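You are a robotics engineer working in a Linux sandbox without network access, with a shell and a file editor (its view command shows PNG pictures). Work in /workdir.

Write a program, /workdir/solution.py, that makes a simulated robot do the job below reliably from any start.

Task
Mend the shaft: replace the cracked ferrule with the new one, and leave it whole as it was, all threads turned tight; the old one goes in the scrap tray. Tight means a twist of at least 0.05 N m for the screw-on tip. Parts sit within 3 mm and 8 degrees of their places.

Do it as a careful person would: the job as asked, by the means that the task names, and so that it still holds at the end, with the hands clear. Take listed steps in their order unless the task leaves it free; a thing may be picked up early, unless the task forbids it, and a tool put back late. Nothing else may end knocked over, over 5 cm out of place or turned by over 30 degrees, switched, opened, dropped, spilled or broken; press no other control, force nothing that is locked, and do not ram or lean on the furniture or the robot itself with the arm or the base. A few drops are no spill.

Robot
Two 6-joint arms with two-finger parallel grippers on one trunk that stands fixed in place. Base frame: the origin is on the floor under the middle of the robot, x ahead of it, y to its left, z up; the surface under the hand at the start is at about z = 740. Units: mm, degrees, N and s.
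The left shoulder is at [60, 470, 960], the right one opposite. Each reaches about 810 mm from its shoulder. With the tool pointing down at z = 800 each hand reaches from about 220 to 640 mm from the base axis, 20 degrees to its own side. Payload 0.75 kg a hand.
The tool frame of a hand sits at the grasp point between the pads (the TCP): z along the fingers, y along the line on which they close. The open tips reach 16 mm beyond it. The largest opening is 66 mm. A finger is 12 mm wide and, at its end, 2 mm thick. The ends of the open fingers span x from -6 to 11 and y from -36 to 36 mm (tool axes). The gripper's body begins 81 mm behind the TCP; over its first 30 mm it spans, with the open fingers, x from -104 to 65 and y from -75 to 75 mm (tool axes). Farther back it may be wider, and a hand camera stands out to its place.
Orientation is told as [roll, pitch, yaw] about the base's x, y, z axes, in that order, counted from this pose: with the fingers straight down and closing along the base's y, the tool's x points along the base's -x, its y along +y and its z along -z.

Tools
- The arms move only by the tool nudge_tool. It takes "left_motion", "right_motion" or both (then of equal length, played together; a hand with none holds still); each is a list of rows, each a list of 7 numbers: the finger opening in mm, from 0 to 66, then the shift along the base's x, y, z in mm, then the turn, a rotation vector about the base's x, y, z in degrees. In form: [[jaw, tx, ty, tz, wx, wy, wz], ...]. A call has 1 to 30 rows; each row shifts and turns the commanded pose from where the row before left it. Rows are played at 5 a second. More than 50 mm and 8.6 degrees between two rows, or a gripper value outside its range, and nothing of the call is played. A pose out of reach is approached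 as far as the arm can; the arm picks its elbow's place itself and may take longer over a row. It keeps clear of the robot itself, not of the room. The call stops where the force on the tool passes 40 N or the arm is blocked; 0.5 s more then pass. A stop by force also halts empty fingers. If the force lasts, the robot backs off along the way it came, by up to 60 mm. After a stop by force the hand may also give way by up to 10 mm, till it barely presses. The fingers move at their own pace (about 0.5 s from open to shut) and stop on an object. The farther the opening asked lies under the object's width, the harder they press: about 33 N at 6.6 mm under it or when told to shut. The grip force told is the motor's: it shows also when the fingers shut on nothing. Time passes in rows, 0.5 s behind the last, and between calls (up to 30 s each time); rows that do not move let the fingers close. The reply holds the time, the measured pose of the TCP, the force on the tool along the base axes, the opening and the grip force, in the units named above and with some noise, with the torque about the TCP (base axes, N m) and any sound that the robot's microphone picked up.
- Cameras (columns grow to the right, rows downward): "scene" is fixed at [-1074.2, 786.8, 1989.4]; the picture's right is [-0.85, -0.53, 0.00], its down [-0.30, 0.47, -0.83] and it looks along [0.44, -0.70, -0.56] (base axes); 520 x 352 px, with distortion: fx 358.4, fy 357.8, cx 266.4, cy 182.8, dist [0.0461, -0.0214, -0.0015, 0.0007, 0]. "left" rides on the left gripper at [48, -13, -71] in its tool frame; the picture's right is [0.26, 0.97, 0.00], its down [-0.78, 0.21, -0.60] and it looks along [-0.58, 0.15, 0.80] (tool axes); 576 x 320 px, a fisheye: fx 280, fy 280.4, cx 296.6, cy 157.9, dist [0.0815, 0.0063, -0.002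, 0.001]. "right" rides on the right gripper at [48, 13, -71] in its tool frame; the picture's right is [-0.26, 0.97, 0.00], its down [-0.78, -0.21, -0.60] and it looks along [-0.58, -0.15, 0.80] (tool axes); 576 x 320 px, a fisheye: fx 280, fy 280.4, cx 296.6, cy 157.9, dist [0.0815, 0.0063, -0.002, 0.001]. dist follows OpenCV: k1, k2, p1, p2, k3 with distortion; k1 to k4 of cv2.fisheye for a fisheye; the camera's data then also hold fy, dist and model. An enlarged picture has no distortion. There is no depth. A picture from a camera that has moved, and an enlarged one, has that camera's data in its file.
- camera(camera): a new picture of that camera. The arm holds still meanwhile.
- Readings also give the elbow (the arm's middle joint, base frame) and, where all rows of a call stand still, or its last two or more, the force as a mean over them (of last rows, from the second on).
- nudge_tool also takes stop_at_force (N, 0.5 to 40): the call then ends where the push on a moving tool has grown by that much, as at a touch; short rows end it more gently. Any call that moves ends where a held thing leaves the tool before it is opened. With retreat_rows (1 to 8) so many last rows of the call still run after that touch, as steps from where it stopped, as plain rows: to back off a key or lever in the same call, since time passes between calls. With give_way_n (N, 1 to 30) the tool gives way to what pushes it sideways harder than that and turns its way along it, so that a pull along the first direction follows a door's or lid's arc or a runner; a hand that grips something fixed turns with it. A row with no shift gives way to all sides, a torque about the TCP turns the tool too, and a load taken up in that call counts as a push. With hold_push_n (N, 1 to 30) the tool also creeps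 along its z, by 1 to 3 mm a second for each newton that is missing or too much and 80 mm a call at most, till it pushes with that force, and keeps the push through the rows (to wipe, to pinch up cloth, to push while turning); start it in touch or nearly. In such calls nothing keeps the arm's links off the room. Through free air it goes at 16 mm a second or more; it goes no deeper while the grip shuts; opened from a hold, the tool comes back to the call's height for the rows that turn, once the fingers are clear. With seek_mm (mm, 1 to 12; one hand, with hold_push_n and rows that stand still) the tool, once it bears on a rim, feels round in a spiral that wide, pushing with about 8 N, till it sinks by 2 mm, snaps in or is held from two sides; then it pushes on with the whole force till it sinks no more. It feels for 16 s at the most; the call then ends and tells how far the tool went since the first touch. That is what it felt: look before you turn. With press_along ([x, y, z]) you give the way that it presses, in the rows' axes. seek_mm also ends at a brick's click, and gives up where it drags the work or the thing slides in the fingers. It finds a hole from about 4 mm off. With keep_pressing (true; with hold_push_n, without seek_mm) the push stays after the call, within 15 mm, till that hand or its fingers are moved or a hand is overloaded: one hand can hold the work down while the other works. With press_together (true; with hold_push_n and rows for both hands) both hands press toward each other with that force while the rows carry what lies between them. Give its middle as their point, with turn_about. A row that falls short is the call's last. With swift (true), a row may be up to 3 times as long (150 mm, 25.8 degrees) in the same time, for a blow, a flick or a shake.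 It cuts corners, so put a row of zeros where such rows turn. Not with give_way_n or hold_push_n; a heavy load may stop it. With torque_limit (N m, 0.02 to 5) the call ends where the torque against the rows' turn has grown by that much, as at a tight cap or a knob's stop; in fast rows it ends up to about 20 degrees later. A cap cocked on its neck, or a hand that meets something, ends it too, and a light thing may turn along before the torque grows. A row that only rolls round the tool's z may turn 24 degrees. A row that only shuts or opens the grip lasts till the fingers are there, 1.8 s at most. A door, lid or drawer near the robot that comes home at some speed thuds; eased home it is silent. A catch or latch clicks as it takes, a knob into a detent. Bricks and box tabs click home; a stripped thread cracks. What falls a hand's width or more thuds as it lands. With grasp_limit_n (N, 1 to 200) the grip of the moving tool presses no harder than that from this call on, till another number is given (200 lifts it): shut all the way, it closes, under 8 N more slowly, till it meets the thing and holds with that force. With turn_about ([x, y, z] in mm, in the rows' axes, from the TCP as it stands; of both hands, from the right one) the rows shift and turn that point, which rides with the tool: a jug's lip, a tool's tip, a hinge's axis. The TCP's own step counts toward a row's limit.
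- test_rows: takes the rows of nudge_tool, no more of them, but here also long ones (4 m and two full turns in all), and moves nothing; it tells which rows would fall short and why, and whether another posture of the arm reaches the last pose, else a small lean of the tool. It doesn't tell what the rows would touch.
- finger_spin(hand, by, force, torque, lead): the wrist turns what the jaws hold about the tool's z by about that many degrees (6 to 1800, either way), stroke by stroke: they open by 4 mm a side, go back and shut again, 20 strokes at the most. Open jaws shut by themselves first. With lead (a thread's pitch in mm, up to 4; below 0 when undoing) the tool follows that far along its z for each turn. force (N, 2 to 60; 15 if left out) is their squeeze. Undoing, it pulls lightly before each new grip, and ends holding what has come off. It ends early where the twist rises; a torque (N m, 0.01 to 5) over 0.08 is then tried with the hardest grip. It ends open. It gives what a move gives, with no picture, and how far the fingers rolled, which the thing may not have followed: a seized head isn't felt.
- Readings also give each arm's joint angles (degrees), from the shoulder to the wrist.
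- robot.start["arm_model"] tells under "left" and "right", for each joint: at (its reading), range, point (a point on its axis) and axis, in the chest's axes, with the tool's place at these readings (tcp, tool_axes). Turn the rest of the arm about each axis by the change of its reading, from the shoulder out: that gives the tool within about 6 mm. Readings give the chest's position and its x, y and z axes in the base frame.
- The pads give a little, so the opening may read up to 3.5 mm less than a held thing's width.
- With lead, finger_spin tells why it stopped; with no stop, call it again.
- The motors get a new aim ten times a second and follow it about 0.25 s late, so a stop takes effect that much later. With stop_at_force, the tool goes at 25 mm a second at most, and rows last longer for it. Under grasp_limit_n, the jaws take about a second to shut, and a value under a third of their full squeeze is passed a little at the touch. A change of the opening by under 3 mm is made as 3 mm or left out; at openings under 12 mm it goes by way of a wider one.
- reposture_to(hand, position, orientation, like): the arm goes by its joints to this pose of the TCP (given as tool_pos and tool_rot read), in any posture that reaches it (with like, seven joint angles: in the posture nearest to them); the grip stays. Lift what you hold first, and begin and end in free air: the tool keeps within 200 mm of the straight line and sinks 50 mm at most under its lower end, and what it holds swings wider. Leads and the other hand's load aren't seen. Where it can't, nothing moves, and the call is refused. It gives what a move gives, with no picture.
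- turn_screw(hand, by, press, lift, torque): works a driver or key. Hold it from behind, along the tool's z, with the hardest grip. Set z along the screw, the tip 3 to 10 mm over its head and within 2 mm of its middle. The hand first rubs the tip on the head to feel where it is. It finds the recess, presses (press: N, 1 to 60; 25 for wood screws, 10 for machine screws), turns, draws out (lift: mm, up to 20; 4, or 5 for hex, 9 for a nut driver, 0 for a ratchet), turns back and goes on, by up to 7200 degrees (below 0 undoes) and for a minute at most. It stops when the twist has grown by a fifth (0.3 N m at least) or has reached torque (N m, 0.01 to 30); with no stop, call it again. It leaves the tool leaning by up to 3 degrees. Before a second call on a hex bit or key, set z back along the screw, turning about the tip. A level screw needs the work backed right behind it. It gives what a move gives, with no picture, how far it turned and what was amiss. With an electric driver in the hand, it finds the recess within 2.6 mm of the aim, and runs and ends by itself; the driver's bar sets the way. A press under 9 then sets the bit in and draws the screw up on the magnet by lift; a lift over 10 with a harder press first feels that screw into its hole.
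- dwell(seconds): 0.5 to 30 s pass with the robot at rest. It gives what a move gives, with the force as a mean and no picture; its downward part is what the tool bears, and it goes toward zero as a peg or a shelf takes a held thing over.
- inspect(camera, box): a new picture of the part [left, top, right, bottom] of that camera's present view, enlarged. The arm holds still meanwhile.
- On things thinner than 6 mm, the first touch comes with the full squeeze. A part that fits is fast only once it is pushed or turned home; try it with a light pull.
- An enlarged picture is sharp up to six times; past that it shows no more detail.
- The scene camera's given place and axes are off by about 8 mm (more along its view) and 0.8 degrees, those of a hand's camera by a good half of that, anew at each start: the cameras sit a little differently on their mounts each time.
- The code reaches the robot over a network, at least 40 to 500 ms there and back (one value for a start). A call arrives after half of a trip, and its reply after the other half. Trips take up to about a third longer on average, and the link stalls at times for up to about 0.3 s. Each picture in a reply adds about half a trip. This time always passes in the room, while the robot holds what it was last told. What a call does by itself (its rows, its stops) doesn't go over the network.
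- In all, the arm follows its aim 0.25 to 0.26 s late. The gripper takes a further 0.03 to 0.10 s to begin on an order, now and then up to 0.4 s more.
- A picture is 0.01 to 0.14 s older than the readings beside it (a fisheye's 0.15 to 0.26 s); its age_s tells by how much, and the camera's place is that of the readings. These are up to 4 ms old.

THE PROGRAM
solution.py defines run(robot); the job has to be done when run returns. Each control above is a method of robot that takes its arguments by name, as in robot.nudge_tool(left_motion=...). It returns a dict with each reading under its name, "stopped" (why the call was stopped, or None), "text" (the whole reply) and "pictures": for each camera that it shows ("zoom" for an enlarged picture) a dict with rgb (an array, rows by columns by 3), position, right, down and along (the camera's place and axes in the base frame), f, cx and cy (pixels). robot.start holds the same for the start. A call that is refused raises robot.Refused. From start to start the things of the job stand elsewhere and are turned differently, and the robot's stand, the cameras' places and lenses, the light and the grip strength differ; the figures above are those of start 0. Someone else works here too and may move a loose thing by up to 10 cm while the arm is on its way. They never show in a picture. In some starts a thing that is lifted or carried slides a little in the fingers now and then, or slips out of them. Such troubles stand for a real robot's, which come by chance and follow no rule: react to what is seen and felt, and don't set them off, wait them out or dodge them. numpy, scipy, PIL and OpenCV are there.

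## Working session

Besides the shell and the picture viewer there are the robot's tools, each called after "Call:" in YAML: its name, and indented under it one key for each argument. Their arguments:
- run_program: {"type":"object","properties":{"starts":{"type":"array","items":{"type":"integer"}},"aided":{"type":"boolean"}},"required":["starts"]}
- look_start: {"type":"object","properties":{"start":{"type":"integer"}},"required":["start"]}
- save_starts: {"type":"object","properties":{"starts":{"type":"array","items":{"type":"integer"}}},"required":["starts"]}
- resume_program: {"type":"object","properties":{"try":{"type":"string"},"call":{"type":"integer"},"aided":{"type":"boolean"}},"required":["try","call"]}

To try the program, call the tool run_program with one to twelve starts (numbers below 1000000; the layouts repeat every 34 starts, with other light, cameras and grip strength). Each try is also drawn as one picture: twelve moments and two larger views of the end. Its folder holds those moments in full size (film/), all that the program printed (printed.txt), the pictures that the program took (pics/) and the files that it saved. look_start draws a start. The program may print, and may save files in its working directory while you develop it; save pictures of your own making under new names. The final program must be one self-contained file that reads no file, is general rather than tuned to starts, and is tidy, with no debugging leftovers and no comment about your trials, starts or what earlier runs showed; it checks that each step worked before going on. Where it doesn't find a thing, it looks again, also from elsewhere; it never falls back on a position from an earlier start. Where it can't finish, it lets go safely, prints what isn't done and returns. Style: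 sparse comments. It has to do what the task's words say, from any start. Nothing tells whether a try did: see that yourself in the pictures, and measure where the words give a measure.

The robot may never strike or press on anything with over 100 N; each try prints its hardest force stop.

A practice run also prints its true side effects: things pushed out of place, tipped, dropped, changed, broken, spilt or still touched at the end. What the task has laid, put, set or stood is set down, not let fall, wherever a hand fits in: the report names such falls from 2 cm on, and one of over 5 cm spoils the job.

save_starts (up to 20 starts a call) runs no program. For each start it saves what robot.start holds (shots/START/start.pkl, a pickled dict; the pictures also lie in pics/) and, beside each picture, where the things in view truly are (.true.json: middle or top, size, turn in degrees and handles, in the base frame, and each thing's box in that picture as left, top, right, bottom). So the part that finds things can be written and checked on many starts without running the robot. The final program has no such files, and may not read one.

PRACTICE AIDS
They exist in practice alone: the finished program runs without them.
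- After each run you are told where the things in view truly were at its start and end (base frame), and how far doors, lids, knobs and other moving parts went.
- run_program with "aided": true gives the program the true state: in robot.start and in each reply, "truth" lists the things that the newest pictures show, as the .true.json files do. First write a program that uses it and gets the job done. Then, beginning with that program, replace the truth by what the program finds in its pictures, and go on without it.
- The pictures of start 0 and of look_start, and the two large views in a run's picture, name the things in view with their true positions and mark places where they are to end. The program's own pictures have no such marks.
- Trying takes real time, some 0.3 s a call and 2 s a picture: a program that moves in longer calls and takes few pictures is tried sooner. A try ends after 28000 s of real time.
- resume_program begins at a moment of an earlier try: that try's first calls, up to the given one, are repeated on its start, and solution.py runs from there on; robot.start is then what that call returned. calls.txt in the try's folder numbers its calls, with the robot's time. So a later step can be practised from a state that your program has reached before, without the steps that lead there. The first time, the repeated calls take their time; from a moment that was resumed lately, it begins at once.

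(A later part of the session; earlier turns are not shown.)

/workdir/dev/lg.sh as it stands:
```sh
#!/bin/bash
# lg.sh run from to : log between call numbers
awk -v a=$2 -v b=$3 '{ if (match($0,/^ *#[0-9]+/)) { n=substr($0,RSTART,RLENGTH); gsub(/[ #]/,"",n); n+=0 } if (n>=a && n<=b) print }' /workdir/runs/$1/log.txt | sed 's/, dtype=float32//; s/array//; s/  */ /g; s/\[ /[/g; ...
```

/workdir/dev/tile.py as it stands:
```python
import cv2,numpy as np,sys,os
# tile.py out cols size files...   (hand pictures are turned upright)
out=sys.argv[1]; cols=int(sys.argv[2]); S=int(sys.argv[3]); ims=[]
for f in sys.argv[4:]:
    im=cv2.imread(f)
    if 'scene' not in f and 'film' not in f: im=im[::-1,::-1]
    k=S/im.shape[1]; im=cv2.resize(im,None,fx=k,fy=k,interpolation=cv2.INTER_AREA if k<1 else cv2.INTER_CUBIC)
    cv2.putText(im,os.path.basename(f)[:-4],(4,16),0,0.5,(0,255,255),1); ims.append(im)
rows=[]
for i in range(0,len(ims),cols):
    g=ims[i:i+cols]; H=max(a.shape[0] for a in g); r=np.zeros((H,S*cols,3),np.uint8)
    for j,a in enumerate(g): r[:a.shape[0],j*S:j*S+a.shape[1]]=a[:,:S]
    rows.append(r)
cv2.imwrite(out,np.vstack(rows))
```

```bash
cd /workdir && cat src/27_parts.py; ls runs/038_start102 | head -100 | tr '\n' ' '
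```

```text
# ---------------------------------------------------------------- parts

class Part:
    """A loose part of the shaft. Its frame lies at its middle, with z along its axis."""

    def __init__(self, name, seat, height, bore, mouth, hue):
        self.name, self.seat, self.half = name, seat, height / 2
        self.bore, self.mouth, self.hue = bore, mouth, hue
        self.domed = hue == BLUE
        self.cracked = "cracked" in name
        self.pose, self.mounted = None, False

    def edges(self, eye):
        toward, end = bearing(eye), 1 if eye[2] > 0 else -1
        aslant = norm(eye[:2]) / norm(eye)
        bevel = 0.0 if self.domed else 0.2
        rims = (bevel - self.half, self.half - (DOME_HEIGHT if self.domed else bevel))
        far, near = rims[::end]
        face = UP * (near + end * bevel)
        dome_shows = self.domed and end > 0
        edges = [arc(UP * near, RADIUS, toward, 80, 16)]
        if aslant < 0.96 and self.hue == BRASS:
            edges.append(arc(face, RADIUS - bevel, toward, 80, 12))
        if aslant < (0.91 if dome_shows else 0.992):
            edges.append(arc(face, RADIUS - bevel, toward + 180, 75, 26))
        if aslant < 0.96 and not dome_shows:
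            edges += [arc(face, self.mouth, 0, 180, 16),
                      arc(face - UP * end * (self.mouth - self.bore), self.bore, toward + 180, 90, 14)]
        if aslant > 0.12:
            edges += [flanks(eye, RADIUS, *rims, int(2 + 2.2 * self.half * aslant)),
                      arc(UP * far, RADIUS, toward, 70, 18)]
        if aslant > 0.12 and self.domed:
            edges += [arc(UP * TIP_SEAM, RADIUS, toward, 70, 14), dome_edges(eye, self.half)]
        return np.vstack(edges)

    def edges_on_stud(self, eye):
        return self.edges(eye) if self.domed else unhidden(self.edges(eye), eye, 2.7, 0, 30)

    def outline(self, pose, margin=0.0):
        return carry(pose, np.vstack([arc(UP * end * (self.half + margin), RADIUS + margin, 0, 180, 12)[:, :3]
                                      for end in (-1, 1)]))

    def depth(self, axes):
        """How far its lowest point lies under its middle."""
        return self.half * abs(axes[2, 2]) + RADIUS * norm(axes[:2, 2])

    def foot(self):
        return self.pose[2, 3] - self.depth(self.pose) - TABLE

    def rests(self):
        """The ways in which it can stand or lie."""
        lying = [turn(UP * yaw) @ turn((0, 90, 0)) for yaw in range(0, 360 if self.domed else 180, 12)]
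        return [np.eye(3)] + [turn((0, 180, 0))] * self.domed + lying

    def side_tones(self, shot, pose, mat):
        toward = bearing(carry(inverse(pose), shot.eye[:3, 3]))
        side = np.stack([arc(UP * z, RADIUS, toward, 68, 61)[:, :3] for z in np.linspace(-0.7, 0.7, 15) * self.half])
        return shot.tones(carry(pose, side), mat)

    def has_colour(self, shot, pose, mat, *rivals):
        facing = unit(carry(inverse(pose), shot.eye[:3, 3]))[2]
        if self.hue != BRASS and (facing if self.domed else abs(facing)) > 0.6:  # a brass end glares
            end = arc(UP * np.sign(facing) * (self.half - self.domed), 5.5, 0, 180, 30)[None, :, :3]
            tones = shot.tones(carry(pose, end), mat)
        else:
            tones = self.side_tones(shot, pose, mat)[10:14, 15:-15]
        seen = np.median(tones, (0, 1))[:2]
        return self.hue == min((BLUE, BRASS, WHITE, MAT, *rivals), key=lambda hue: norm(seen - hue))

    def shows_crack(self, shot, pose, mat):
        lightness = np.pad(self.side_tones(shot, pose, mat)[..., 2], ((0, 0), (10, 10)), "edge")
        return np.median(cv2.morphologyEx(lightness, cv2.MORPH_BLACKHAT, np.ones((1, 11), np.uint8)).max(1)) > 0.18

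    def is_like(self, shot, pose, mat):
        cracked = self.hue == WHITE and self.shows_crack(shot, pose, mat)
        return self.has_colour(shot, pose, mat) and cracked == self.cracked

    def find(self, shot, guesses, reach):
        """Fits, as (support, pose), within reach mm of poses guessed on the bench; the best first."""
        back = inverse(shot.eye)
        scale = shot.focal[0] / norm(carry(back, guesses[0][:3, 3]))
        fits = []
        for slid in search_edges(shot, self.edges, [back @ guess for guess in guesses], reach * scale,
                                 keep=min(2 * len(guesses), 6), shrink=int(np.clip(scale / 2.5, 1, 4))):
            slid = shot.eye @ slid
            axes = levelled(slid[:3, :3])
            leeway = (6, 6, 6, 0.05 if abs(axes[2, 2]) > 0.5 else 8, 0.05, 0.05)
            seen, support = fit_edges(shot, self.edges, back @ frame(slid[:3, 3], axes), leeway)
            pose = shot.eye @ seen
            fits.append((support, frame(pose[:3, 3], levelled(pose[:3, :3]))))
        return sorted(fits, key=lambda fit: -fit[0])


def levelled(axes):
    """The nearest way of standing or lying."""
    tilt = 90 * round(tilt_of(axes) / 90)
    return turn(UP * bearing(axes[:, 2]) * (tilt == 90)) @ turn((0, tilt, 0))


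calls.txt film film.png log.txt pics printed.txt shots.pkl solution.py v033_find.jpg v035_find.jpg v038_lift.jpg v047_lift.jpg v054_lift.jpg v059_lift.jpg v065_lift.jpg v071_lift.jpg v078_lift.jpg v084_lift.jpg v090_lift.jpg v096_lift.jpg v102_lift.jpg v108_lift.jpg v115_lift.jpg v122_lift.jpg v128_lift.jpg v133_lift.jpg v140_lift.jpg v146_lift.jpg v150_lift.jpg v153_held.jpg v158_held.jpg v173_lift.jpg v181_held.jpg v186_held.jpg v198_lift.jpg v208_held.jpg v213_held.jpg v238_find.jpg v240_find.jpg v243_find.jpg v245_find.jpg v251_lift.jpg v254_lift.jpg v256_find.jpg v258_find.jpg v261_find.jpg v267_lift.jpg v270_lift.jpg v272_find.jpg v274_find.jpg v277_find.jpg v279_find.jpg v289_lift.jpg v292_lift.jpg v294_find.jpg v296_find.jpg v299_find.jpg v301_find.jpg v311_lift.jpg v314_lift.jpg v316_find.jpg v318_find.jpg v321_find.jpg v323_find.jpg v333_lift.jpg v337_lift.jpg v340_find.jpg v342_find.jpg v345_find.jpg v347_find.jpg 
```

```bash
cd /workdir && R=runs/038_start102; python3 dev/tile.py view/a.png 4 400 $R/v243_find.jpg $R/v245_find.jpg $R/v256_find.jpg $R/v258_find.jpg $R/v261_find.jpg $R/v274_find.jpg $R/v277_find.jpg $R/v279_find.jpg; cat dev/dbg.py
```

```text
# ---- development hooks
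import pickle as _pk, sys as _sys, traceback as _tb, time as _time
np.set_printoptions(precision=2,suppress=True,linewidth=200)
_N=[0]; _SHOTS=[]; _LOG=[]; _R=[None]; _D=[0]
def log(*a): _LOG.append(' '*_D[0]+' '.join(str(np.round(x,2)) if isinstance(x,(float,np.floating)) else str(x) for x in a))
def draw(shot,items,tag):
    im=np.ascontiguousarray(shot.rgb[...,::-1]).astype(np.uint8)
    for (model,pose),c in zip(items,[(0,0,255),(0,255,255),(255,0,255)]):
        _,px,_=on_picture(shot,model,pose)
        for u in px[shot.shows(px)]: cv2.circle(im,tuple(int(v) for v in u*16),14,c,-1,16,4)
    cv2.imwrite('v%03d_%s.jpg'%(_R[0].n,tag),im)
def extra(r):
    return ' | '.join(l for l in r['text'].split('\n') if not l.startswith(('left_','right_','chest','time_s','left joints','right joints','truth')))[:200]
class Spy:
    def __init__(s,r): s._r=r; s.start=r.start; s.Refused=r.Refused; s.truth={t['name']:t for t in r.start.get('truth',[])}; s.n=0; s.fresh=set()
    def __getattr__(s,k):
        f=getattr(s._r,k)
        def g(**kw):
            r=f(**kw); s.n+=1
            if r.get('truth'): s.fresh={t['name'] for t in r['truth']}
            for t in r.get('truth') or []: s.truth[t['name']]=t
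            return r
        return g
_NAMES={'tip':'screw-on tip','collar':'brass collar'}
def true_of(job,part):
    n=_NAMES.get(part.name,part.name); t=_R[0].truth.get(n)
    if t is None or not hasattr(job,'_S'): return None
    return carry(job.bench.block,np.array(t['centre'])-(*job._S,TABLE)),t['tilt'],t['yaw'],n in _R[0].fresh
def versus(job,part,pose):
    t=true_of(job,part)
    return '' if t is None or pose is None else 'ERR %s tilt %s yaw %s%s'%(pose[:3,3]-t[0],t[1],t[2],'' if t[3] else ' stale')
_J=[None]
def hook(cls,name,after=None,before=None):
    f=getattr(cls,name)
    def g(self,*a,**k):
        if before: before(self,*a,**k)
        _D[0]+=bool(before)
        try: r=f(self,*a,**k)
        finally: _D[0]-=bool(before)
        if after: after(self,r,*a,**k)
        return r
    setattr(cls,name,g)
def _note(a,r,reply):
    j=_J[0]; s=a.side
    if j is None: return
    o=j.bench.block[:3,3] if j.bench.block is not None else 0
    log('#%d %.0fs'%(_R[0].n,reply['time_s']),s[0],carry(a.pose,(0,0,16))-o,'y%.0f l%.1f'%(wrap(bearing(a.pose[:,1])-90),lean_of(inverse(a.pose))),'F',a.force,'M',reply[s+'_moment'],'g',a.gap,reply[s+'_grasp_force'],extra(reply))
hook(Arm,'note',_note)
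hook(Arm,'_shot',lambda a,r,picture:_SHOTS.append(dict(n=_R[0].n,picture={k:v for k,v in picture.items() if k!='rgb'},joints=a.joints,gap=a.gap,side=a.side,mount=a.mount,errors=a.errors.copy(),held=a.held,load=a.load and a.load.name,block=_J[0].bench.block,truth=dict(_R[0].truth))))
hook(Arm,'find_mount',lambda a,r:log('MOUNT',r,untwist(a.mount)))
def _fb(j,r,block,wide=False):
    t=frame(110*UP); log('BLOCK #%d'%_R[0].n,'wide'*wide,r[2],untwist(inverse(block@t)@j.arm.eye@r[1]@t))
    if r[2]<.7: draw(r[0],[(lambda e:block_edges(e,j.level()),r[1])],'block')
hook(Job,'fit_block',_fb)
_F=[]
_fe=fit_edges
def fit_edges(shot,model,*a,**k):
    r=_fe(shot,model,*a,**k)
    if not _F or _F[0][0] is not shot or _F[0][1]!=model: _F.clear()
    _F.append((shot,model,*r)); return r
def _best(tag):
    b=max(_F,key=lambda f:f[3]); draw(b[0],[(b[1],b[2])],tag); return b[3]
def _looks(p):
    b=max(_F,key=lambda f:f[3]); a=(b[0],b[0].eye@b[2],_J[0].bench.mat); return 'col%d cr%d'%(p.has_colour(*a),p.shows_crack(*a))
hook(Part,'find',lambda p,r,shot,g,reach:log('FIND #%d'%_R[0].n,p.name,_best('find'),r[0][1][:3,3],'tilt',tilt_of(r[0][1]),_looks(p),versus(_J[0],p,r[0][1])))
hook(Job,'see_held',lambda j,r:log('HELD #%d'%_R[0].n,_best('held'),j.arm.held[:3,3],lean_of(j.arm.held),'tilt',tilt_of(j.arm.pose@j.arm.held),versus(j,j.arm.load,j.arm.pose@j.arm.held)))
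hook(Arm,'resistance',lambda a,r:log('RESIST','%.3f'%r))
hook(Job,'map_bench',lambda j,r,*a:log('MAP tray',None if j.bench.tray is None else (j.bench.tray[:2,3],versus(j,Part('scrap tray',0,0,0,0,0),j.bench.tray),round(bearing(j.bench.tray[:,0]))),j.bench.leaflet and j.bench.leaflet[0][:2,3]))
hook(Job,'see_on_shaft',lambda j,r,part,*a:log('LIFT #%d'%_R[0].n,part.name,r,'sup',_best('lift'),_looks(part),versus(j,part,raised(j.bench.seat(part),r or 0))))
hook(Job,'hold',lambda j,r,part:log('HOLD',j.arm.held[:3,3],lean_of(j.arm.held)))
def _fmt(v): return v.name if isinstance(v,Part) else v.side if isinstance(v,Arm) else v[:3,3] if isinstance(v,np.ndarray) and v.shape==(4,4) else '..' if isinstance(v,list) else v
for _n,_f in list(vars(Job).items()):
    if callable(_f) and _n not in('__init__','rise','go','level','fit_block','see_block','see_held','see_on_shaft','unmask','close_in','let_go','work','attempt','hold','go_and_see','use','shut','stroke'):
        hook(Job,_n,lambda j,r,*a,_n=_n,**k:r is None or log('<',_n,_fmt(r)),lambda j,*a,_n=_n,**k:log('>',_n,*map(_fmt,a)))
def _init(j,r,robot):
    _J[0]=j
    if 'cracked ferrule' in robot.truth: j._S=robot.truth['cracked ferrule']['centre'][:2]
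hook(Job,'__init__',_init)
def _fs(j,r,*a):
    if 'cracked ferrule' in _R[0].truth: j._S=_R[0].truth['cracked ferrule']['centre'][:2]
    log('STANCE',j.stance,j.bench.block[:3,3],bearing(j.bench.block[:,0]),j.arm.errors)
hook(Job,'find_shaft',_fs)
_ti=Trouble.__init__
def _trouble(s,*a): log('TROUBLE',*a); print('#%d'%_R[0].n,'trouble:',*a); _ti(s,*a)
Trouble.__init__=_trouble
_run=run
def run(robot):
    _R[0]=Spy(robot); t=_time.process_time()
    try: _run(_R[0])
    except Exception: log(_tb.format_exc()); print(_tb.format_exc()[-300:])
    finally:
        log('TRIM',[a.trim for a in _J[0].arms]); print('calls',_R[0].n,'sim',max(a.reply['time_s'] for a in _J[0].arms),'cpu',round(_time.process_time()-t))
        open('log.txt','w').write('\n'.join(_LOG)+'\n'); _pk.dump(_SHOTS,open('shots.pkl','wb'))
```

View /workdir/view/a.png

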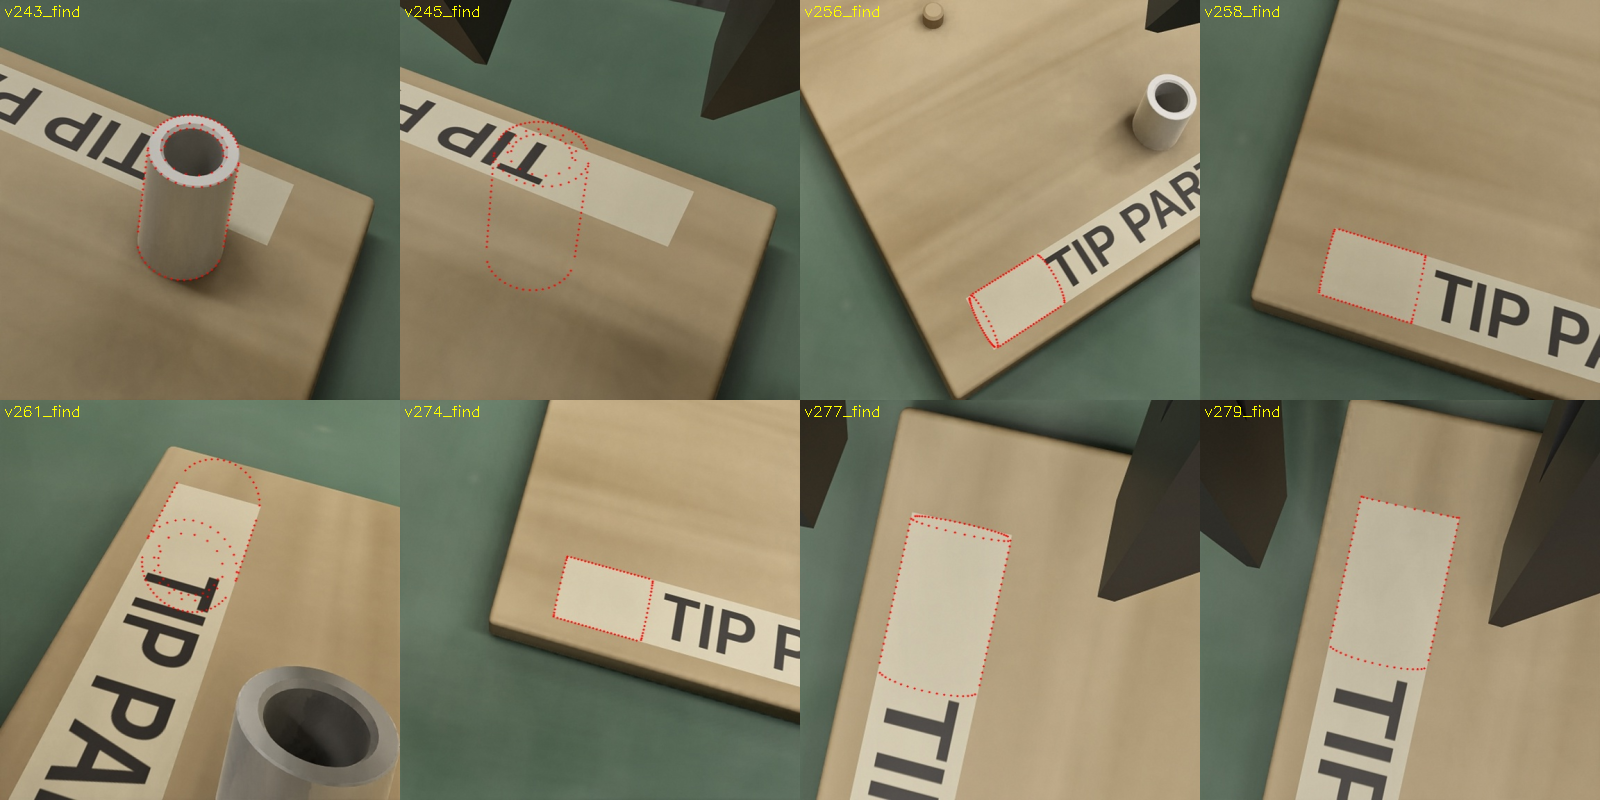

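```bash
cd /workdir && cat src/10_math.py src/35_plan.py
```

```text
"""Replace the cracked ferrule of a cue shaft that stands in a clamp block.

All poses are 4x4 matrices in mm; angles are in degrees. The arms read some
millimetres and degrees off, so each hand is calibrated on its own fingertips
and on the clamp block, and every grip and fit is steered by its camera.
"""
from contextlib import suppress
from itertools import cycle, product

import cv2
import numpy as np
from scipy.optimize import least_squares
from scipy.spatial.transform import Rotation

TABLE = 740.0
RADIUS = 6.5
DOME_HEIGHT, TIP_SEAM = 1.5, 1.0
FINGERTIP = 16.0
BLOCK = (47.6, 74.1, 25.0)
TRAY = (110.0, 90.0, 24.0)
TRAY_FLOOR = 4.0
STUD_TOP = 114.0
PITCH = 0.8
LEAFLET_WIDTH = 420.0
DECK_FRONT, DECK_TOP = 160.0, 915.0
BENCH_DEPTH = 270.0  # the free room behind the clamp block

# Hues, as redness and blueness against the green mat.
MAT, STEEL, WHITE, WOOD = (-0.04, -0.03), (0.15, 0.17), (0.18, 0.12), (0.27, -0.08)
BRASS, BLUE = (0.22, -0.28), (-0.22, 0.41)

UP = np.array([0.0, 0.0, 1.0])
DOWNWARD = np.diag([-1.0, 1.0, -1.0])


class Trouble(Exception):
    """A step that could not be done."""


# ---------------------------------------------------------------- geometry

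def norm(v):
    return float(np.linalg.norm(v))


def unit(v):
    return v / np.maximum(np.linalg.norm(v, axis=-1, keepdims=True), 1e-9)


def wrap(angle):
    return (angle + 180.0) % 360.0 - 180.0


def bearing(v):
    return float(np.degrees(np.arctan2(v[1], v[0])))


def turn(vector):
    return cv2.Rodrigues(np.radians(np.asarray(vector, float)))[0]


def turn_vector(matrix):
    return np.degrees(cv2.Rodrigues(np.ascontiguousarray(matrix))[0].ravel())


def frame(position=(0, 0, 0), axes=None):
    pose = np.eye(4)
    pose[:3, 3] = position
    if axes is not None:
        pose[:3, :3] = axes
    return pose


def twist(x):
    return frame(x[:3], turn(x[3:6]))


def untwist(pose):
    return np.r_[pose[:3, 3], turn_vector(pose[:3, :3])]


def inverse(pose):
    return frame(-pose[:3, :3].T @ pose[:3, 3], pose[:3, :3].T)


def carry(pose, points):
    return np.asarray(points, float) @ pose[:3, :3].T + pose[:3, 3]


def raised(pose, height):
    return frame((0, 0, height)) @ pose


def blend(a, b, share):
    swing = turn_vector(b[:3, :3] @ a[:3, :3].T)
    return frame(a[:3, 3] + share * (b[:3, 3] - a[:3, 3]), turn(share * swing) @ a[:3, :3])


def attitude(yaw, lean):
    """Tool axes with the fingers leaning from straight down toward the bearing yaw."""
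    return turn((0, 0, yaw)) @ turn((0, -lean, 0)) @ DOWNWARD


def height_of(tool):
    """The fingertips' height over the table."""
    return float(carry(tool, (0, 0, FINGERTIP))[2] - TABLE)


def yaw_of(tool):
    return wrap(bearing(tool[:, 1]) - 90)


def lean_of(held):
    """The lean of the tool at which a thing with this pose in it stands upright."""
    return float(np.degrees(np.arctan2(-held[0, 2], -held[2, 2])))


def tilt_of(pose):
    return float(np.degrees(np.arccos(np.clip(pose[2, 2], -1, 1))))


# ---------------------------------------------------------------- planning

CRUISE, APPROACH = 155.0, 55.0
GRIP_OPENING = 26.0
LEANS = (-35, 45)
YAWS = range(-180, 180, 15)
MAKESHIFT = 100  # the cost of a grip or placing that is good only for moving a part elsewhere
FINGER_BOXES = [(-1.2 - 0.36 * d, 8.7 + 0.23 * d, 14.8 + 0.42 * d, 16 - d, 18 - d) for d in range(2, 50, 2)]
BODY_BOXES = [(-25, 30, 39, -81, -32), (-22, 22, 76, -110, -81), (-112, -20, 24, -140, -94),
              (20, 70, 28, -95, -62), (-35, 35, 35, -230, -105)]
HAND_LOW = np.array([(x, -y, z) for x, _, y, z, _ in FINGER_BOXES + BODY_BOXES])
HAND_HIGH = np.array([(x, y, z) for _, x, y, _, z in FINGER_BOXES + BODY_BOXES])
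HAND_CORNERS = np.array([np.where(pick, HAND_LOW, HAND_HIGH) for pick in np.ndindex(2, 2, 2)])


def aloft(tool):
    return raised(tool, max(0.0, CRUISE - height_of(tool)))


def backed(tool, height):
    """Raised, and drawn back as far as keeps the place in the camera's view."""
    lean = lean_of(inverse(tool))
    way = attitude(yaw_of(tool), lean - np.clip(lean, -20, 12))[:, 2]
    return frame(way * height / way[2]) @ tool


def rim(size):
    corners = np.array([(1, 1, 2), (1, -1, 2), (-1, -1, 2), (-1, 1, 2)]) * size / 2
    return np.vstack([np.linspace(a, b, 14, endpoint=False) for a, b in zip(corners, np.roll(corners, 1, 0))])


def beyond(pose, size, points):
    """How far points lie outside a rectangle, seen from above."""
    return (abs(carry(inverse(pose), points)[..., :2]) - np.divide(size[:2], 2)).max(-1)


def cheapest(options):
    return min(options, key=lambda option: option[0], default=(np.inf, None))


def grip_pose(part, yaw, lean, roll=0):
    """The tool's pose with the part between the ends of the pads."""
    standing = part.pose[2, 2] > 0.5
    across = np.interp(abs(lean), (0, 20), (0.8, 3.7)) if part.domed and standing else 3.7
    pose = frame(part.pose[:3, 3], attitude(yaw, lean) @ turn((roll, 0, 0))) @ frame((-across, 0, 2 - FINGERTIP))
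    lowest = carry(pose, [(-1.2, 0, FINGERTIP), (8.6, 0, FINGERTIP)])[:, 2].min() - abs(roll) / 10
    return raised(pose, TABLE + part.foot() + (max(2.6, part.half - 3) if standing else 2.3) - lowest)


def gripped(tool, part):
    """The pose that the part takes in the tool as the fingers shut on its sides or on its ends."""
    held = inverse(tool) @ part.pose
    endwise = round(held[1, 2])
    return frame(held[:3, 3] * (1, 0, 1), turn((-90 * endwise, 0, 0)) if endwise else attitude(0, lean_of(held)).T)


def span_of(part, held):
    return 2 * (part.half if round(held[1, 2]) else RADIUS)


def stance_for(arm, tip):
    """The least lean at which the hand swings round the tip with a bent elbow; the swing's first and last yaw."""
    for elbow in (47, 37, 30):
        for lean in (0, 18, 24, 30):
            half = 60 if lean else 120
            yaws = arm.outward(tip.pose[:3, 3]) + np.linspace(-half, half, 5)
            tools = [grip_pose(tip, yaw, lean) for yaw in yaws]
            postures = [arm.joints_for(tool, 2) for tool in tools + [aloft(tool) for tool in tools]]
            if all(joints is not None for joints in postures) and np.min(postures[:5], 0)[2] > elbow:
                return lean, yaws[0], yaws[-1]
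    raise Trouble("the shaft is out of reach")


class Bench:
    """What stands on the bench, and the grips and placings that keep clear of it."""

    def __init__(self, parts):
        self.parts = parts
        self.block = self.tray = self.leaflet = self.room = self.mat = None

    def seat(self, part):
        return frame(carry(self.block, UP * (part.seat + part.half)))

    def in_tray(self, part):
        return self.tray is not None and beyond(self.tray, TRAY, part.pose[:3, 3]) < -3 and part.foot() < 10

    def hide_shaft(self, shot):
        shot.cover(carry(self.block, np.r_[rim((16, 16, 30)), rim((16, 16, 124))]), 3)
        return shot

    def is_shaft(self, point):
        return norm(point[:2] - self.block[:2, 3]) < 4

    def obstacles(self, part, point):
        points = [carry(self.block, rim(BLOCK))]
        if not self.is_shaft(point):
            points += [carry(self.block, arc(UP * z, RADIUS + 1, 0, 180, 5)[:, :3]) for z in range(30, 119, 8)]
        if self.tray is not None:
            points.append(carry(self.tray, rim(TRAY)))
        points += [other.outline(other.pose) for other in self.parts
                   if other is not part and other.pose is not None and not other.mounted]
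        return np.vstack(points)

    def clearance(self, points):
        """How far each point is from the robot's deck, the wall and the leaflet, which leans back from its foot."""
        x, _, z = np.moveaxis(points, -1, 0)
        room = np.minimum(self.block[0, 3] + BENCH_DEPTH - x, np.maximum(x - DECK_FRONT, z - DECK_TOP))
        if self.leaflet is None:
            return room
        x, y, z = np.moveaxis(carry(inverse(self.leaflet[0]), points), -1, 0)
        return np.minimum(room, np.maximum(0.53 * z - 0.81 * x + 2, abs(y) - self.leaflet[1]))

    def strain(self, arm, tool, obstacles):
        """The cost of a tool pose: high near obstacles and joint limits, infinite where it cannot be."""
        joints = arm.joints_for(tool, 3)
        if joints is None or arm.joints_for(aloft(tool), 2) is None:
            return np.inf
        local = carry(inverse(tool), obstacles)[:, None]
        gap = np.linalg.norm(local - np.clip(local, HAND_LOW, HAND_HIGH), axis=2).min()
        corners = carry(tool, HAND_CORNERS)
        gap = min(gap, self.clearance(corners).min(), 2 * (corners[:, -len(BODY_BOXES):, 2].min() - TABLE))
        spare = np.minimum(joints - JOINT_LOW, JOINT_HIGH - joints)
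        return 100 / gap + ((10, 10, 90, 10, 10, 10) / spare).sum() + abs(joints[5]) / 100 if gap > 0.2 else np.inf

    def placing(self, arm, part, held, point):
        """The best way, as (cost, tool pose), to set a held part down at a point, upright if it can be."""
        obstacles, options = self.obstacles(part, point), []
        for quarter in (0, 1, -1, 2):
            wanted = wrap(lean_of(held) + 90 * quarter)
            wrong = abs(round(held[1, 2])) or (abs(quarter) if part.domed else quarter % 2)
            lean = wanted if self.is_shaft(point) else np.clip(wanted, *LEANS)
            if abs(wanted - lean) > 16 or self.is_shaft(point) and (wrong or not -8 < lean < 36):
                continue
            for yaw in YAWS:
                axes = attitude(yaw, lean)
                tool = frame(point + UP * part.depth(axes @ held[:3, :3]) - axes @ held[:3, 3], axes)
                cost = self.strain(arm, tool, obstacles) + MAKESHIFT * wrong + abs(wanted - lean)
                if wrong == 1:  # it should lie so that the next grip can stand it up
                    onward = frame(point + 15 * UP, attitude(bearing(-axes @ held[:3, 2]), LEANS[1]))
                    cost += min(self.strain(arm, onward, obstacles), 60)
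                options.append((cost, tool))
        return cheapest(options)

    def grip(self, arm, part, point, liked=10, roll=0):
        """The best grip, as (cost, tool pose), that lets the part be set down at the point."""
        obstacles, options = self.obstacles(part, part.pose[:3, 3]), []
        for lean in {liked, *range(0 if part.mounted else LEANS[0], LEANS[1] + 1, 5)}:
            if abs(part.pose[2, 2]) > 0.5:
                groups = [[(yaw, MAKESHIFT * (lean < 0 < part.pose[2, 2])) for yaw in YAWS]]
            else:
                groups = [[(bearing(part.pose[:, 2]) + side + skew, skew and MAKESHIFT + abs(skew))
                           for skew in range(-20, 21, 10)] for side in range(0, 360, 90)]
            for group in groups:
                tools = [(extra, grip_pose(part, yaw, lean, roll)) for yaw, extra in group]
                cost, tool = cheapest([(extra + self.strain(arm, tool, obstacles), tool) for extra, tool in tools])
                if cost < cheapest(options)[0] and self.strain(arm, backed(tool, APPROACH), obstacles) < np.inf:
                    cost += self.placing(arm, part, gripped(tool, part), point)[0]
                    options.append((cost + abs(lean - liked) * (0.3 if part.domed else 0.1), tool))
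        return cheapest(options)

    def spots(self, arms):
        """Bare places on the mat within these arms' reach, the best first."""
        score = np.minimum(self.room, 40) - 0.1 * abs(np.linalg.norm(GRID - self.block[:2, 3], axis=2) - 110)
        score[self.room < 20] = -np.inf
        score += 0.3 * np.minimum(self.clearance(plane(0)), 78)
        for arm in arms:
            score -= 0.2 * np.maximum(abs(np.linalg.norm(GRID - arm.shoulder[:2], axis=2) - 440) - 80, 0)
        for part in self.parts:
            if part.pose is not None:
                score[np.linalg.norm(GRID - part.pose[:2, 3], axis=2) < 55] = -np.inf
        return [np.r_[GRID[cell], TABLE] for value, cell in peaks(score, 6, 30) if value > -np.inf]
```

```bash
cd /workdir && dev/lg.sh 038_start127 284 312
```

```text
 #284 558s r [-100.55 41.59 4.94] y60 l0.0 F [0.4 0.8 1.2] M [-0.07, -0.01, 0.03] g 26.1 0.0 
 #285 560s r [-100.95 41.24 3.56] y60 l0.1 F [0.52 0.7 3.34] M [-0.08, 0.02, 0.04] g 12.1 18.9 
 HOLD [0.76 0. 12.66] 0.13
 #286 563s r [-102.63 39.01 150.46] y60 l-0.1 F [0. 1.5 -2.6] M [0.04, -0.02, 0.03] g 12.1 19.1 
 HELD #287 0.88 [0.58 -0.1 13.14] -0.37 tilt 0.23 
 > put_on tip
 #288 569s r [-0.98 -0.09 154.94] y161 l-0.6 F [-2.75 -2.67 -0.44] M [0.06, -0.05, 0.0] g 12.1 19.8 
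 #289 570s r [-2.12 -0.73 133.66] y161 l-0.1 F [0.8 -0.5 0.8] M [-0.07, 0.07, -0.01] g 12.1 19.6 
 HELD #290 0.84 [0.58 -0.08 13.05] -0.34 tilt 0.29 
 BLOCK #291 0.84 [0.62 1.2 0.89 -0.16 -0.04 0.06]
 #292 574s r [-1.9 -0.47 122.12] y161 l-0.1 F [-1.7 -1.5 0.5] M [-0.05, 0.04, -0.02] g 12.1 19.1 
 #293 575s r [-1.37 -0.03 122.28] y161 l-0.1 F [-1.2 -1.6 0.1] M [-0.05, 0.05, -0.03] g 12.1 19.7 
 BLOCK #294 0.88 [-0.08 -0.41 -0.57 -0.19 0.13 -0.]
 #295 577s r [0.05 0.58 121.47] y161 l-0.5 F [0.9 0.1 0.1] M [-0.07, 0.11, -0.03] g 12.1 19.4 
 #296 579s r [0.04 -0.18 120.59] y161 l-0.6 F [0.1 -0.1 1.] M [-0.01, 0.01, -0.04] g 12.1 19.8 
 #297 580s r [-0.75 -0.12 118.35] y161 l-0.3 F [-1.7 -0.3 1.5] M [-0.08, 0.07, 0.0] g 12.1 19.0 
 #298 582s r [-1.08 0.45 118.78] y161 l-0.2 F [1. 0.7 -1.1] M [0.03, -0.05, 0.03] g 12.1 19.4 
 #299 584s r [-0.91 -0.01 119.19] y161 l-0.1 F [0.3 0. -1.1] M [0.05, -0.02, -0.01] g 12.1 19.4 
 > lower [439.3 -138.7 873.04] 1.5 5.5
 #300 585s r [0.73 1.5 119.18] y161 l-0.4 F [0.8 1.4 0.6] M [-0.03, 0.06, 0.02] g 12.1 19.4 
 #301 587s r [0.87 1.26 116.97] y161 l-0.4 F [0.7 -0.2 1.2] M [0.02, 0.07, 0.0] g 12.1 19.8 
 #302 588s r [0.03 -0.29 115.48] y161 l-0.1 F [1.3 1.2 -1.6] M [-0.05, -0.01, -0.01] g 12.2 19.4 stops so far: 1, the hardest at 40 N | stopped in row 4 (right hand): the force on the tool passed its 
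 TROUBLE the right arm stopped: stopped in row 4 (right hand): the force on the tool passed its limit at 40 N (the readings are from after the stop); the commanded pose is now the measured one
> recover tip
 #303 590s r [0.26 0.73 151.57] y161 l-0.1 F [0.4 0.5 -1.] M [0.05, -0.06, -0.02] g 11.9 18.5 stops so far: 1, the hardest at 40 N
 #304 592s r [0.38 0.85 151.86] y161 l-0.1 F [-1.1 -0.9 -0.6] M [0.01, -0.04, 0.02] g 11.9 19.1 stops so far: 1, the hardest at 40 N
> fit tip
 > put_on tip
 #305 593s r [-0.16 -0. 131.59] y161 l-0.6 F [1.1 1.6 1.1] M [-0.08, 0.11, -0.04] g 11.8 18.1 stops so far: 1, the hardest at 40 N
 HELD #306 0.79 [0.35 -0.07 17.01] -0.15 tilt 0.44 
 BLOCK #307 0.86 [0.27 0.35 0.21 -0.09 0.13 0.02]
 #308 596s r [-0.33 0.99 127.97] y161 l-0.6 F [-0.3 0.3 1.4] M [-0.07, 0.04, 0.0] g 11.8 18.2 stops so far: 1, the hardest at 40 N
 #309 598s r [-1.54 0.19 126.27] y161 l-0.2 F [-2.4 -1.8 0.2] M [-0.01, 0.0, 0.04] g 11.8 18.5 stops so far: 1, the hardest at 40 N
 #310 599s r [0.34 0.87 125.96] y161 l-0.2 F [-3.1 -2.2 0.9] M [0.06, -0.09, 0.0] g 11.8 19.0 stops so far: 1, the hardest at 40 N
 #311 601s r [-0.16 0.63 123.78] y161 l-0.1 F [3.2 2.3 -0.4] M [-0.04, 0.04, 0.01] g 11.8 18.5 stops so far: 1, the hardest at 40 N
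 BLOCK #312 0.88 [0.07 -0.04 -0.03 -0.12 0.04 -0.02]
```

```bash
cd /workdir && cat dev/off.py; sed -n 1,90p src/20_vision.py; grep -l "tilt 90.0" runs/03[0-8]*/log.txt | tr '\n' ' '
```

```text
import pickle,glob,types,numpy as np
np.set_printoptions(precision=2,suppress=True,linewidth=200)
for _f in sorted(glob.glob('/workdir/src/*.py')): exec(compile(open(_f).read(),_f,'exec'))
def fake(s): return types.SimpleNamespace(start=pickle.load(open(f'/workdir/shots/{s%34}/start.pkl','rb')))
def shots_of(run):
    S=pickle.load(open(f'/workdir/runs/{run}/shots.pkl','rb')); st=fake(int(run.split('start')[1])); arms={s:Arm(st,s) for s in('left','right')}
    files=sorted(f for f in glob.glob(f'/workdir/runs/{run}/pics/*.png') if not f.split('/')[-1].startswith('000'))
    files.sort(key=lambda f:int(f.split('/')[-1].split('_')[0])); num={s['n']:f for s,f in zip(S,files)}
    def get(n):
        s=next(x for x in S if x['n']==n); a=arms[s['side']]; a.joints,a.gap,a.mount,a.errors,a.held=s['joints'],s['gap'],s['mount'],s['errors'],s['held']
        im=cv2.imread(num[n])
        return a._shot(dict(s['picture'],rgb=im[...,::-1])),a,s
    return get,S,num
# ---------------------------------------------------------------- pictures

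class Shot:
    """A hand camera's picture and the pose of the eye that took it."""

    def __init__(self, picture, eye):
        self.rgb = np.asarray(picture["rgb"])[..., :3].astype(np.float32)
        self.smooth = cv2.GaussianBlur(self.rgb, (0, 0), 1.0)
        self.focal = np.array([picture["f"], picture.get("fy", picture["f"])])
        self.centre = np.array([picture["cx"], picture["cy"]])
        self.bend = np.array(picture["dist"]) if picture.get("model") == "fisheye" else None
        self.size = np.array(self.rgb.shape[1::-1])
        self.clear = np.ones(self.rgb.shape[:2], np.uint8)
        self.eye = eye

    def _bent(self, angle):
        return angle * (1 + sum(k * angle ** (2 * i + 2) for i, k in enumerate(self.bend[:4])))

    def project(self, points):
        flat, depth = points[..., :2], points[..., 2:]
        if self.bend is None:
            return flat / np.maximum(depth, 1.0) * self.focal + self.centre
        spread = np.maximum(np.linalg.norm(flat, axis=-1, keepdims=True), 1e-9)
        return flat / spread * self._bent(np.arctan2(spread, depth)) * self.focal + self.centre

    def ray(self, pixels):
        flat = (np.asarray(pixels, float) - self.centre) / self.focal
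        if self.bend is None:
            return unit(np.concatenate([flat, np.ones_like(flat[..., :1])], -1))
        angles = np.linspace(0, 1.5, 300)
        angle = np.interp(np.linalg.norm(flat, axis=-1, keepdims=True), self._bent(angles), angles)
        return np.concatenate([unit(flat) * np.sin(angle), np.cos(angle)], -1)

    def shows(self, pixels):
        inside = ((pixels > 2) & (pixels < self.size - 3)).all(-1)
        at = np.clip(pixels, 0, self.size - 1).astype(int)
        return inside & (self.clear[at[..., 1], at[..., 0]] > 0)

    def colours(self, pixels):
        grid = np.asarray(pixels, np.float32)
        rows = grid.reshape(-1, grid.shape[-2], 2)
        found = cv2.remap(self.smooth, rows, None, cv2.INTER_LINEAR, borderMode=cv2.BORDER_REPLICATE)
        return found.reshape(*grid.shape[:-1], 3)

    def pixels(self, points):
        return self.project(carry(inverse(self.eye), points))

    def tones(self, points, mat):
        """Redness, blueness and lightness at these points, against the mat's colour."""
        red, green, blue = np.moveaxis(np.log((self.colours(self.pixels(points)) + 4) / (mat + 4)), -1, 0)
        return np.stack([red - green, blue - green, green], -1).astype(np.float32)

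    def mat_colour(self):
        red, green, blue = np.moveaxis(self.smooth, 2, 0)
        greens = self.smooth[(green ** 2 > 1.22 * red * blue) & (green > np.maximum(red, 45)) & (green > blue)]
        return np.median(greens, 0) if len(greens) > 3000 else None

    def cover(self, points, margin):
        outline = cv2.convexHull(np.clip(self.pixels(points), -9000, 9000).astype(np.int32))
        cv2.fillConvexPoly(self.clear, outline, 0)
        cv2.polylines(self.clear, [outline], True, 0, 2 * margin + 1)


# A model maps the eye's place in the thing's frame to its visible edges: rows of point and tangent.

def line(a, b, count):
    points = np.linspace(a, b, count + 2)[1:-1]
    return np.c_[points, np.tile(unit(np.subtract(b, a, dtype=float)), (count, 1))]


def arc(centre, radius, middle, half, count):
    angle = np.radians(middle + np.linspace(-half, half, count, endpoint=half < 180))
    cos, sin, zero = np.cos(angle), np.sin(angle), np.zeros(count)
    return np.c_[np.c_[cos, sin, zero] * radius + centre, -sin, cos, zero]


def flanks(eye, radius, low, high, count):
    spread = np.degrees(np.arccos(min(1.0, radius / max(norm(eye[:2]), 1e-6))))
    feet = arc((0, 0, 0), radius, bearing(eye), spread, 2)[:, :3]
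    return np.vstack([line(foot + low * UP, foot + high * UP, count) for foot in feet])


def dome_edges(eye, top):
    radius = (RADIUS ** 2 + DOME_HEIGHT ** 2) / (2 * DOME_HEIGHT)
    way = eye - UP * (top - radius)
    axes = turn(UP * bearing(way)) @ turn((0, np.degrees(np.arccos(unit(way)[2])), 0))
    nearer = radius ** 2 / norm(way)
    ring = arc(UP * nearer, np.sqrt(max(radius ** 2 - nearer ** 2, 0)), 180, 30, 22)
    ring = np.c_[ring[:, :3] @ axes.T + UP * (top - radius), ring[:, 3:] @ axes.T]
    return ring[ring[:, 2] > top - DOME_HEIGHT]
runs/030_start1/log.txt runs/030_start11/log.txt runs/030_start13/log.txt runs/030_start2/log.txt runs/030_start3/log.txt runs/030_start9/log.txt runs/031_start18/log.txt runs/031_start8/log.txt runs/032_start25/log.txt runs/032_start27/log.txt runs/032_start30/log.txt runs/032_start31/log.txt runs/032_start32/log.txt runs/033_start14/log.txt runs/033_start19/log.txt runs/033_start21/log.txt runs/033_start3/log.txt runs/033_start7/log.txt runs/034_start1/log.txt runs/034_start11/log.txt runs/034_start23/log.txt runs/035_start19/log.txt runs/035_start21/log.txt runs/035_start3/log.txt runs/035_start33/log.txt runs/035_start5/log.txt runs/036_start23/log.txt runs/037_start14/log.txt runs/037_start19/log.txt runs/037_start21/log.txt runs/037_start33/log.txt runs/038_start102/log.txt runs/038_start132/log.txt runs/038_start133/log.txt 
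```

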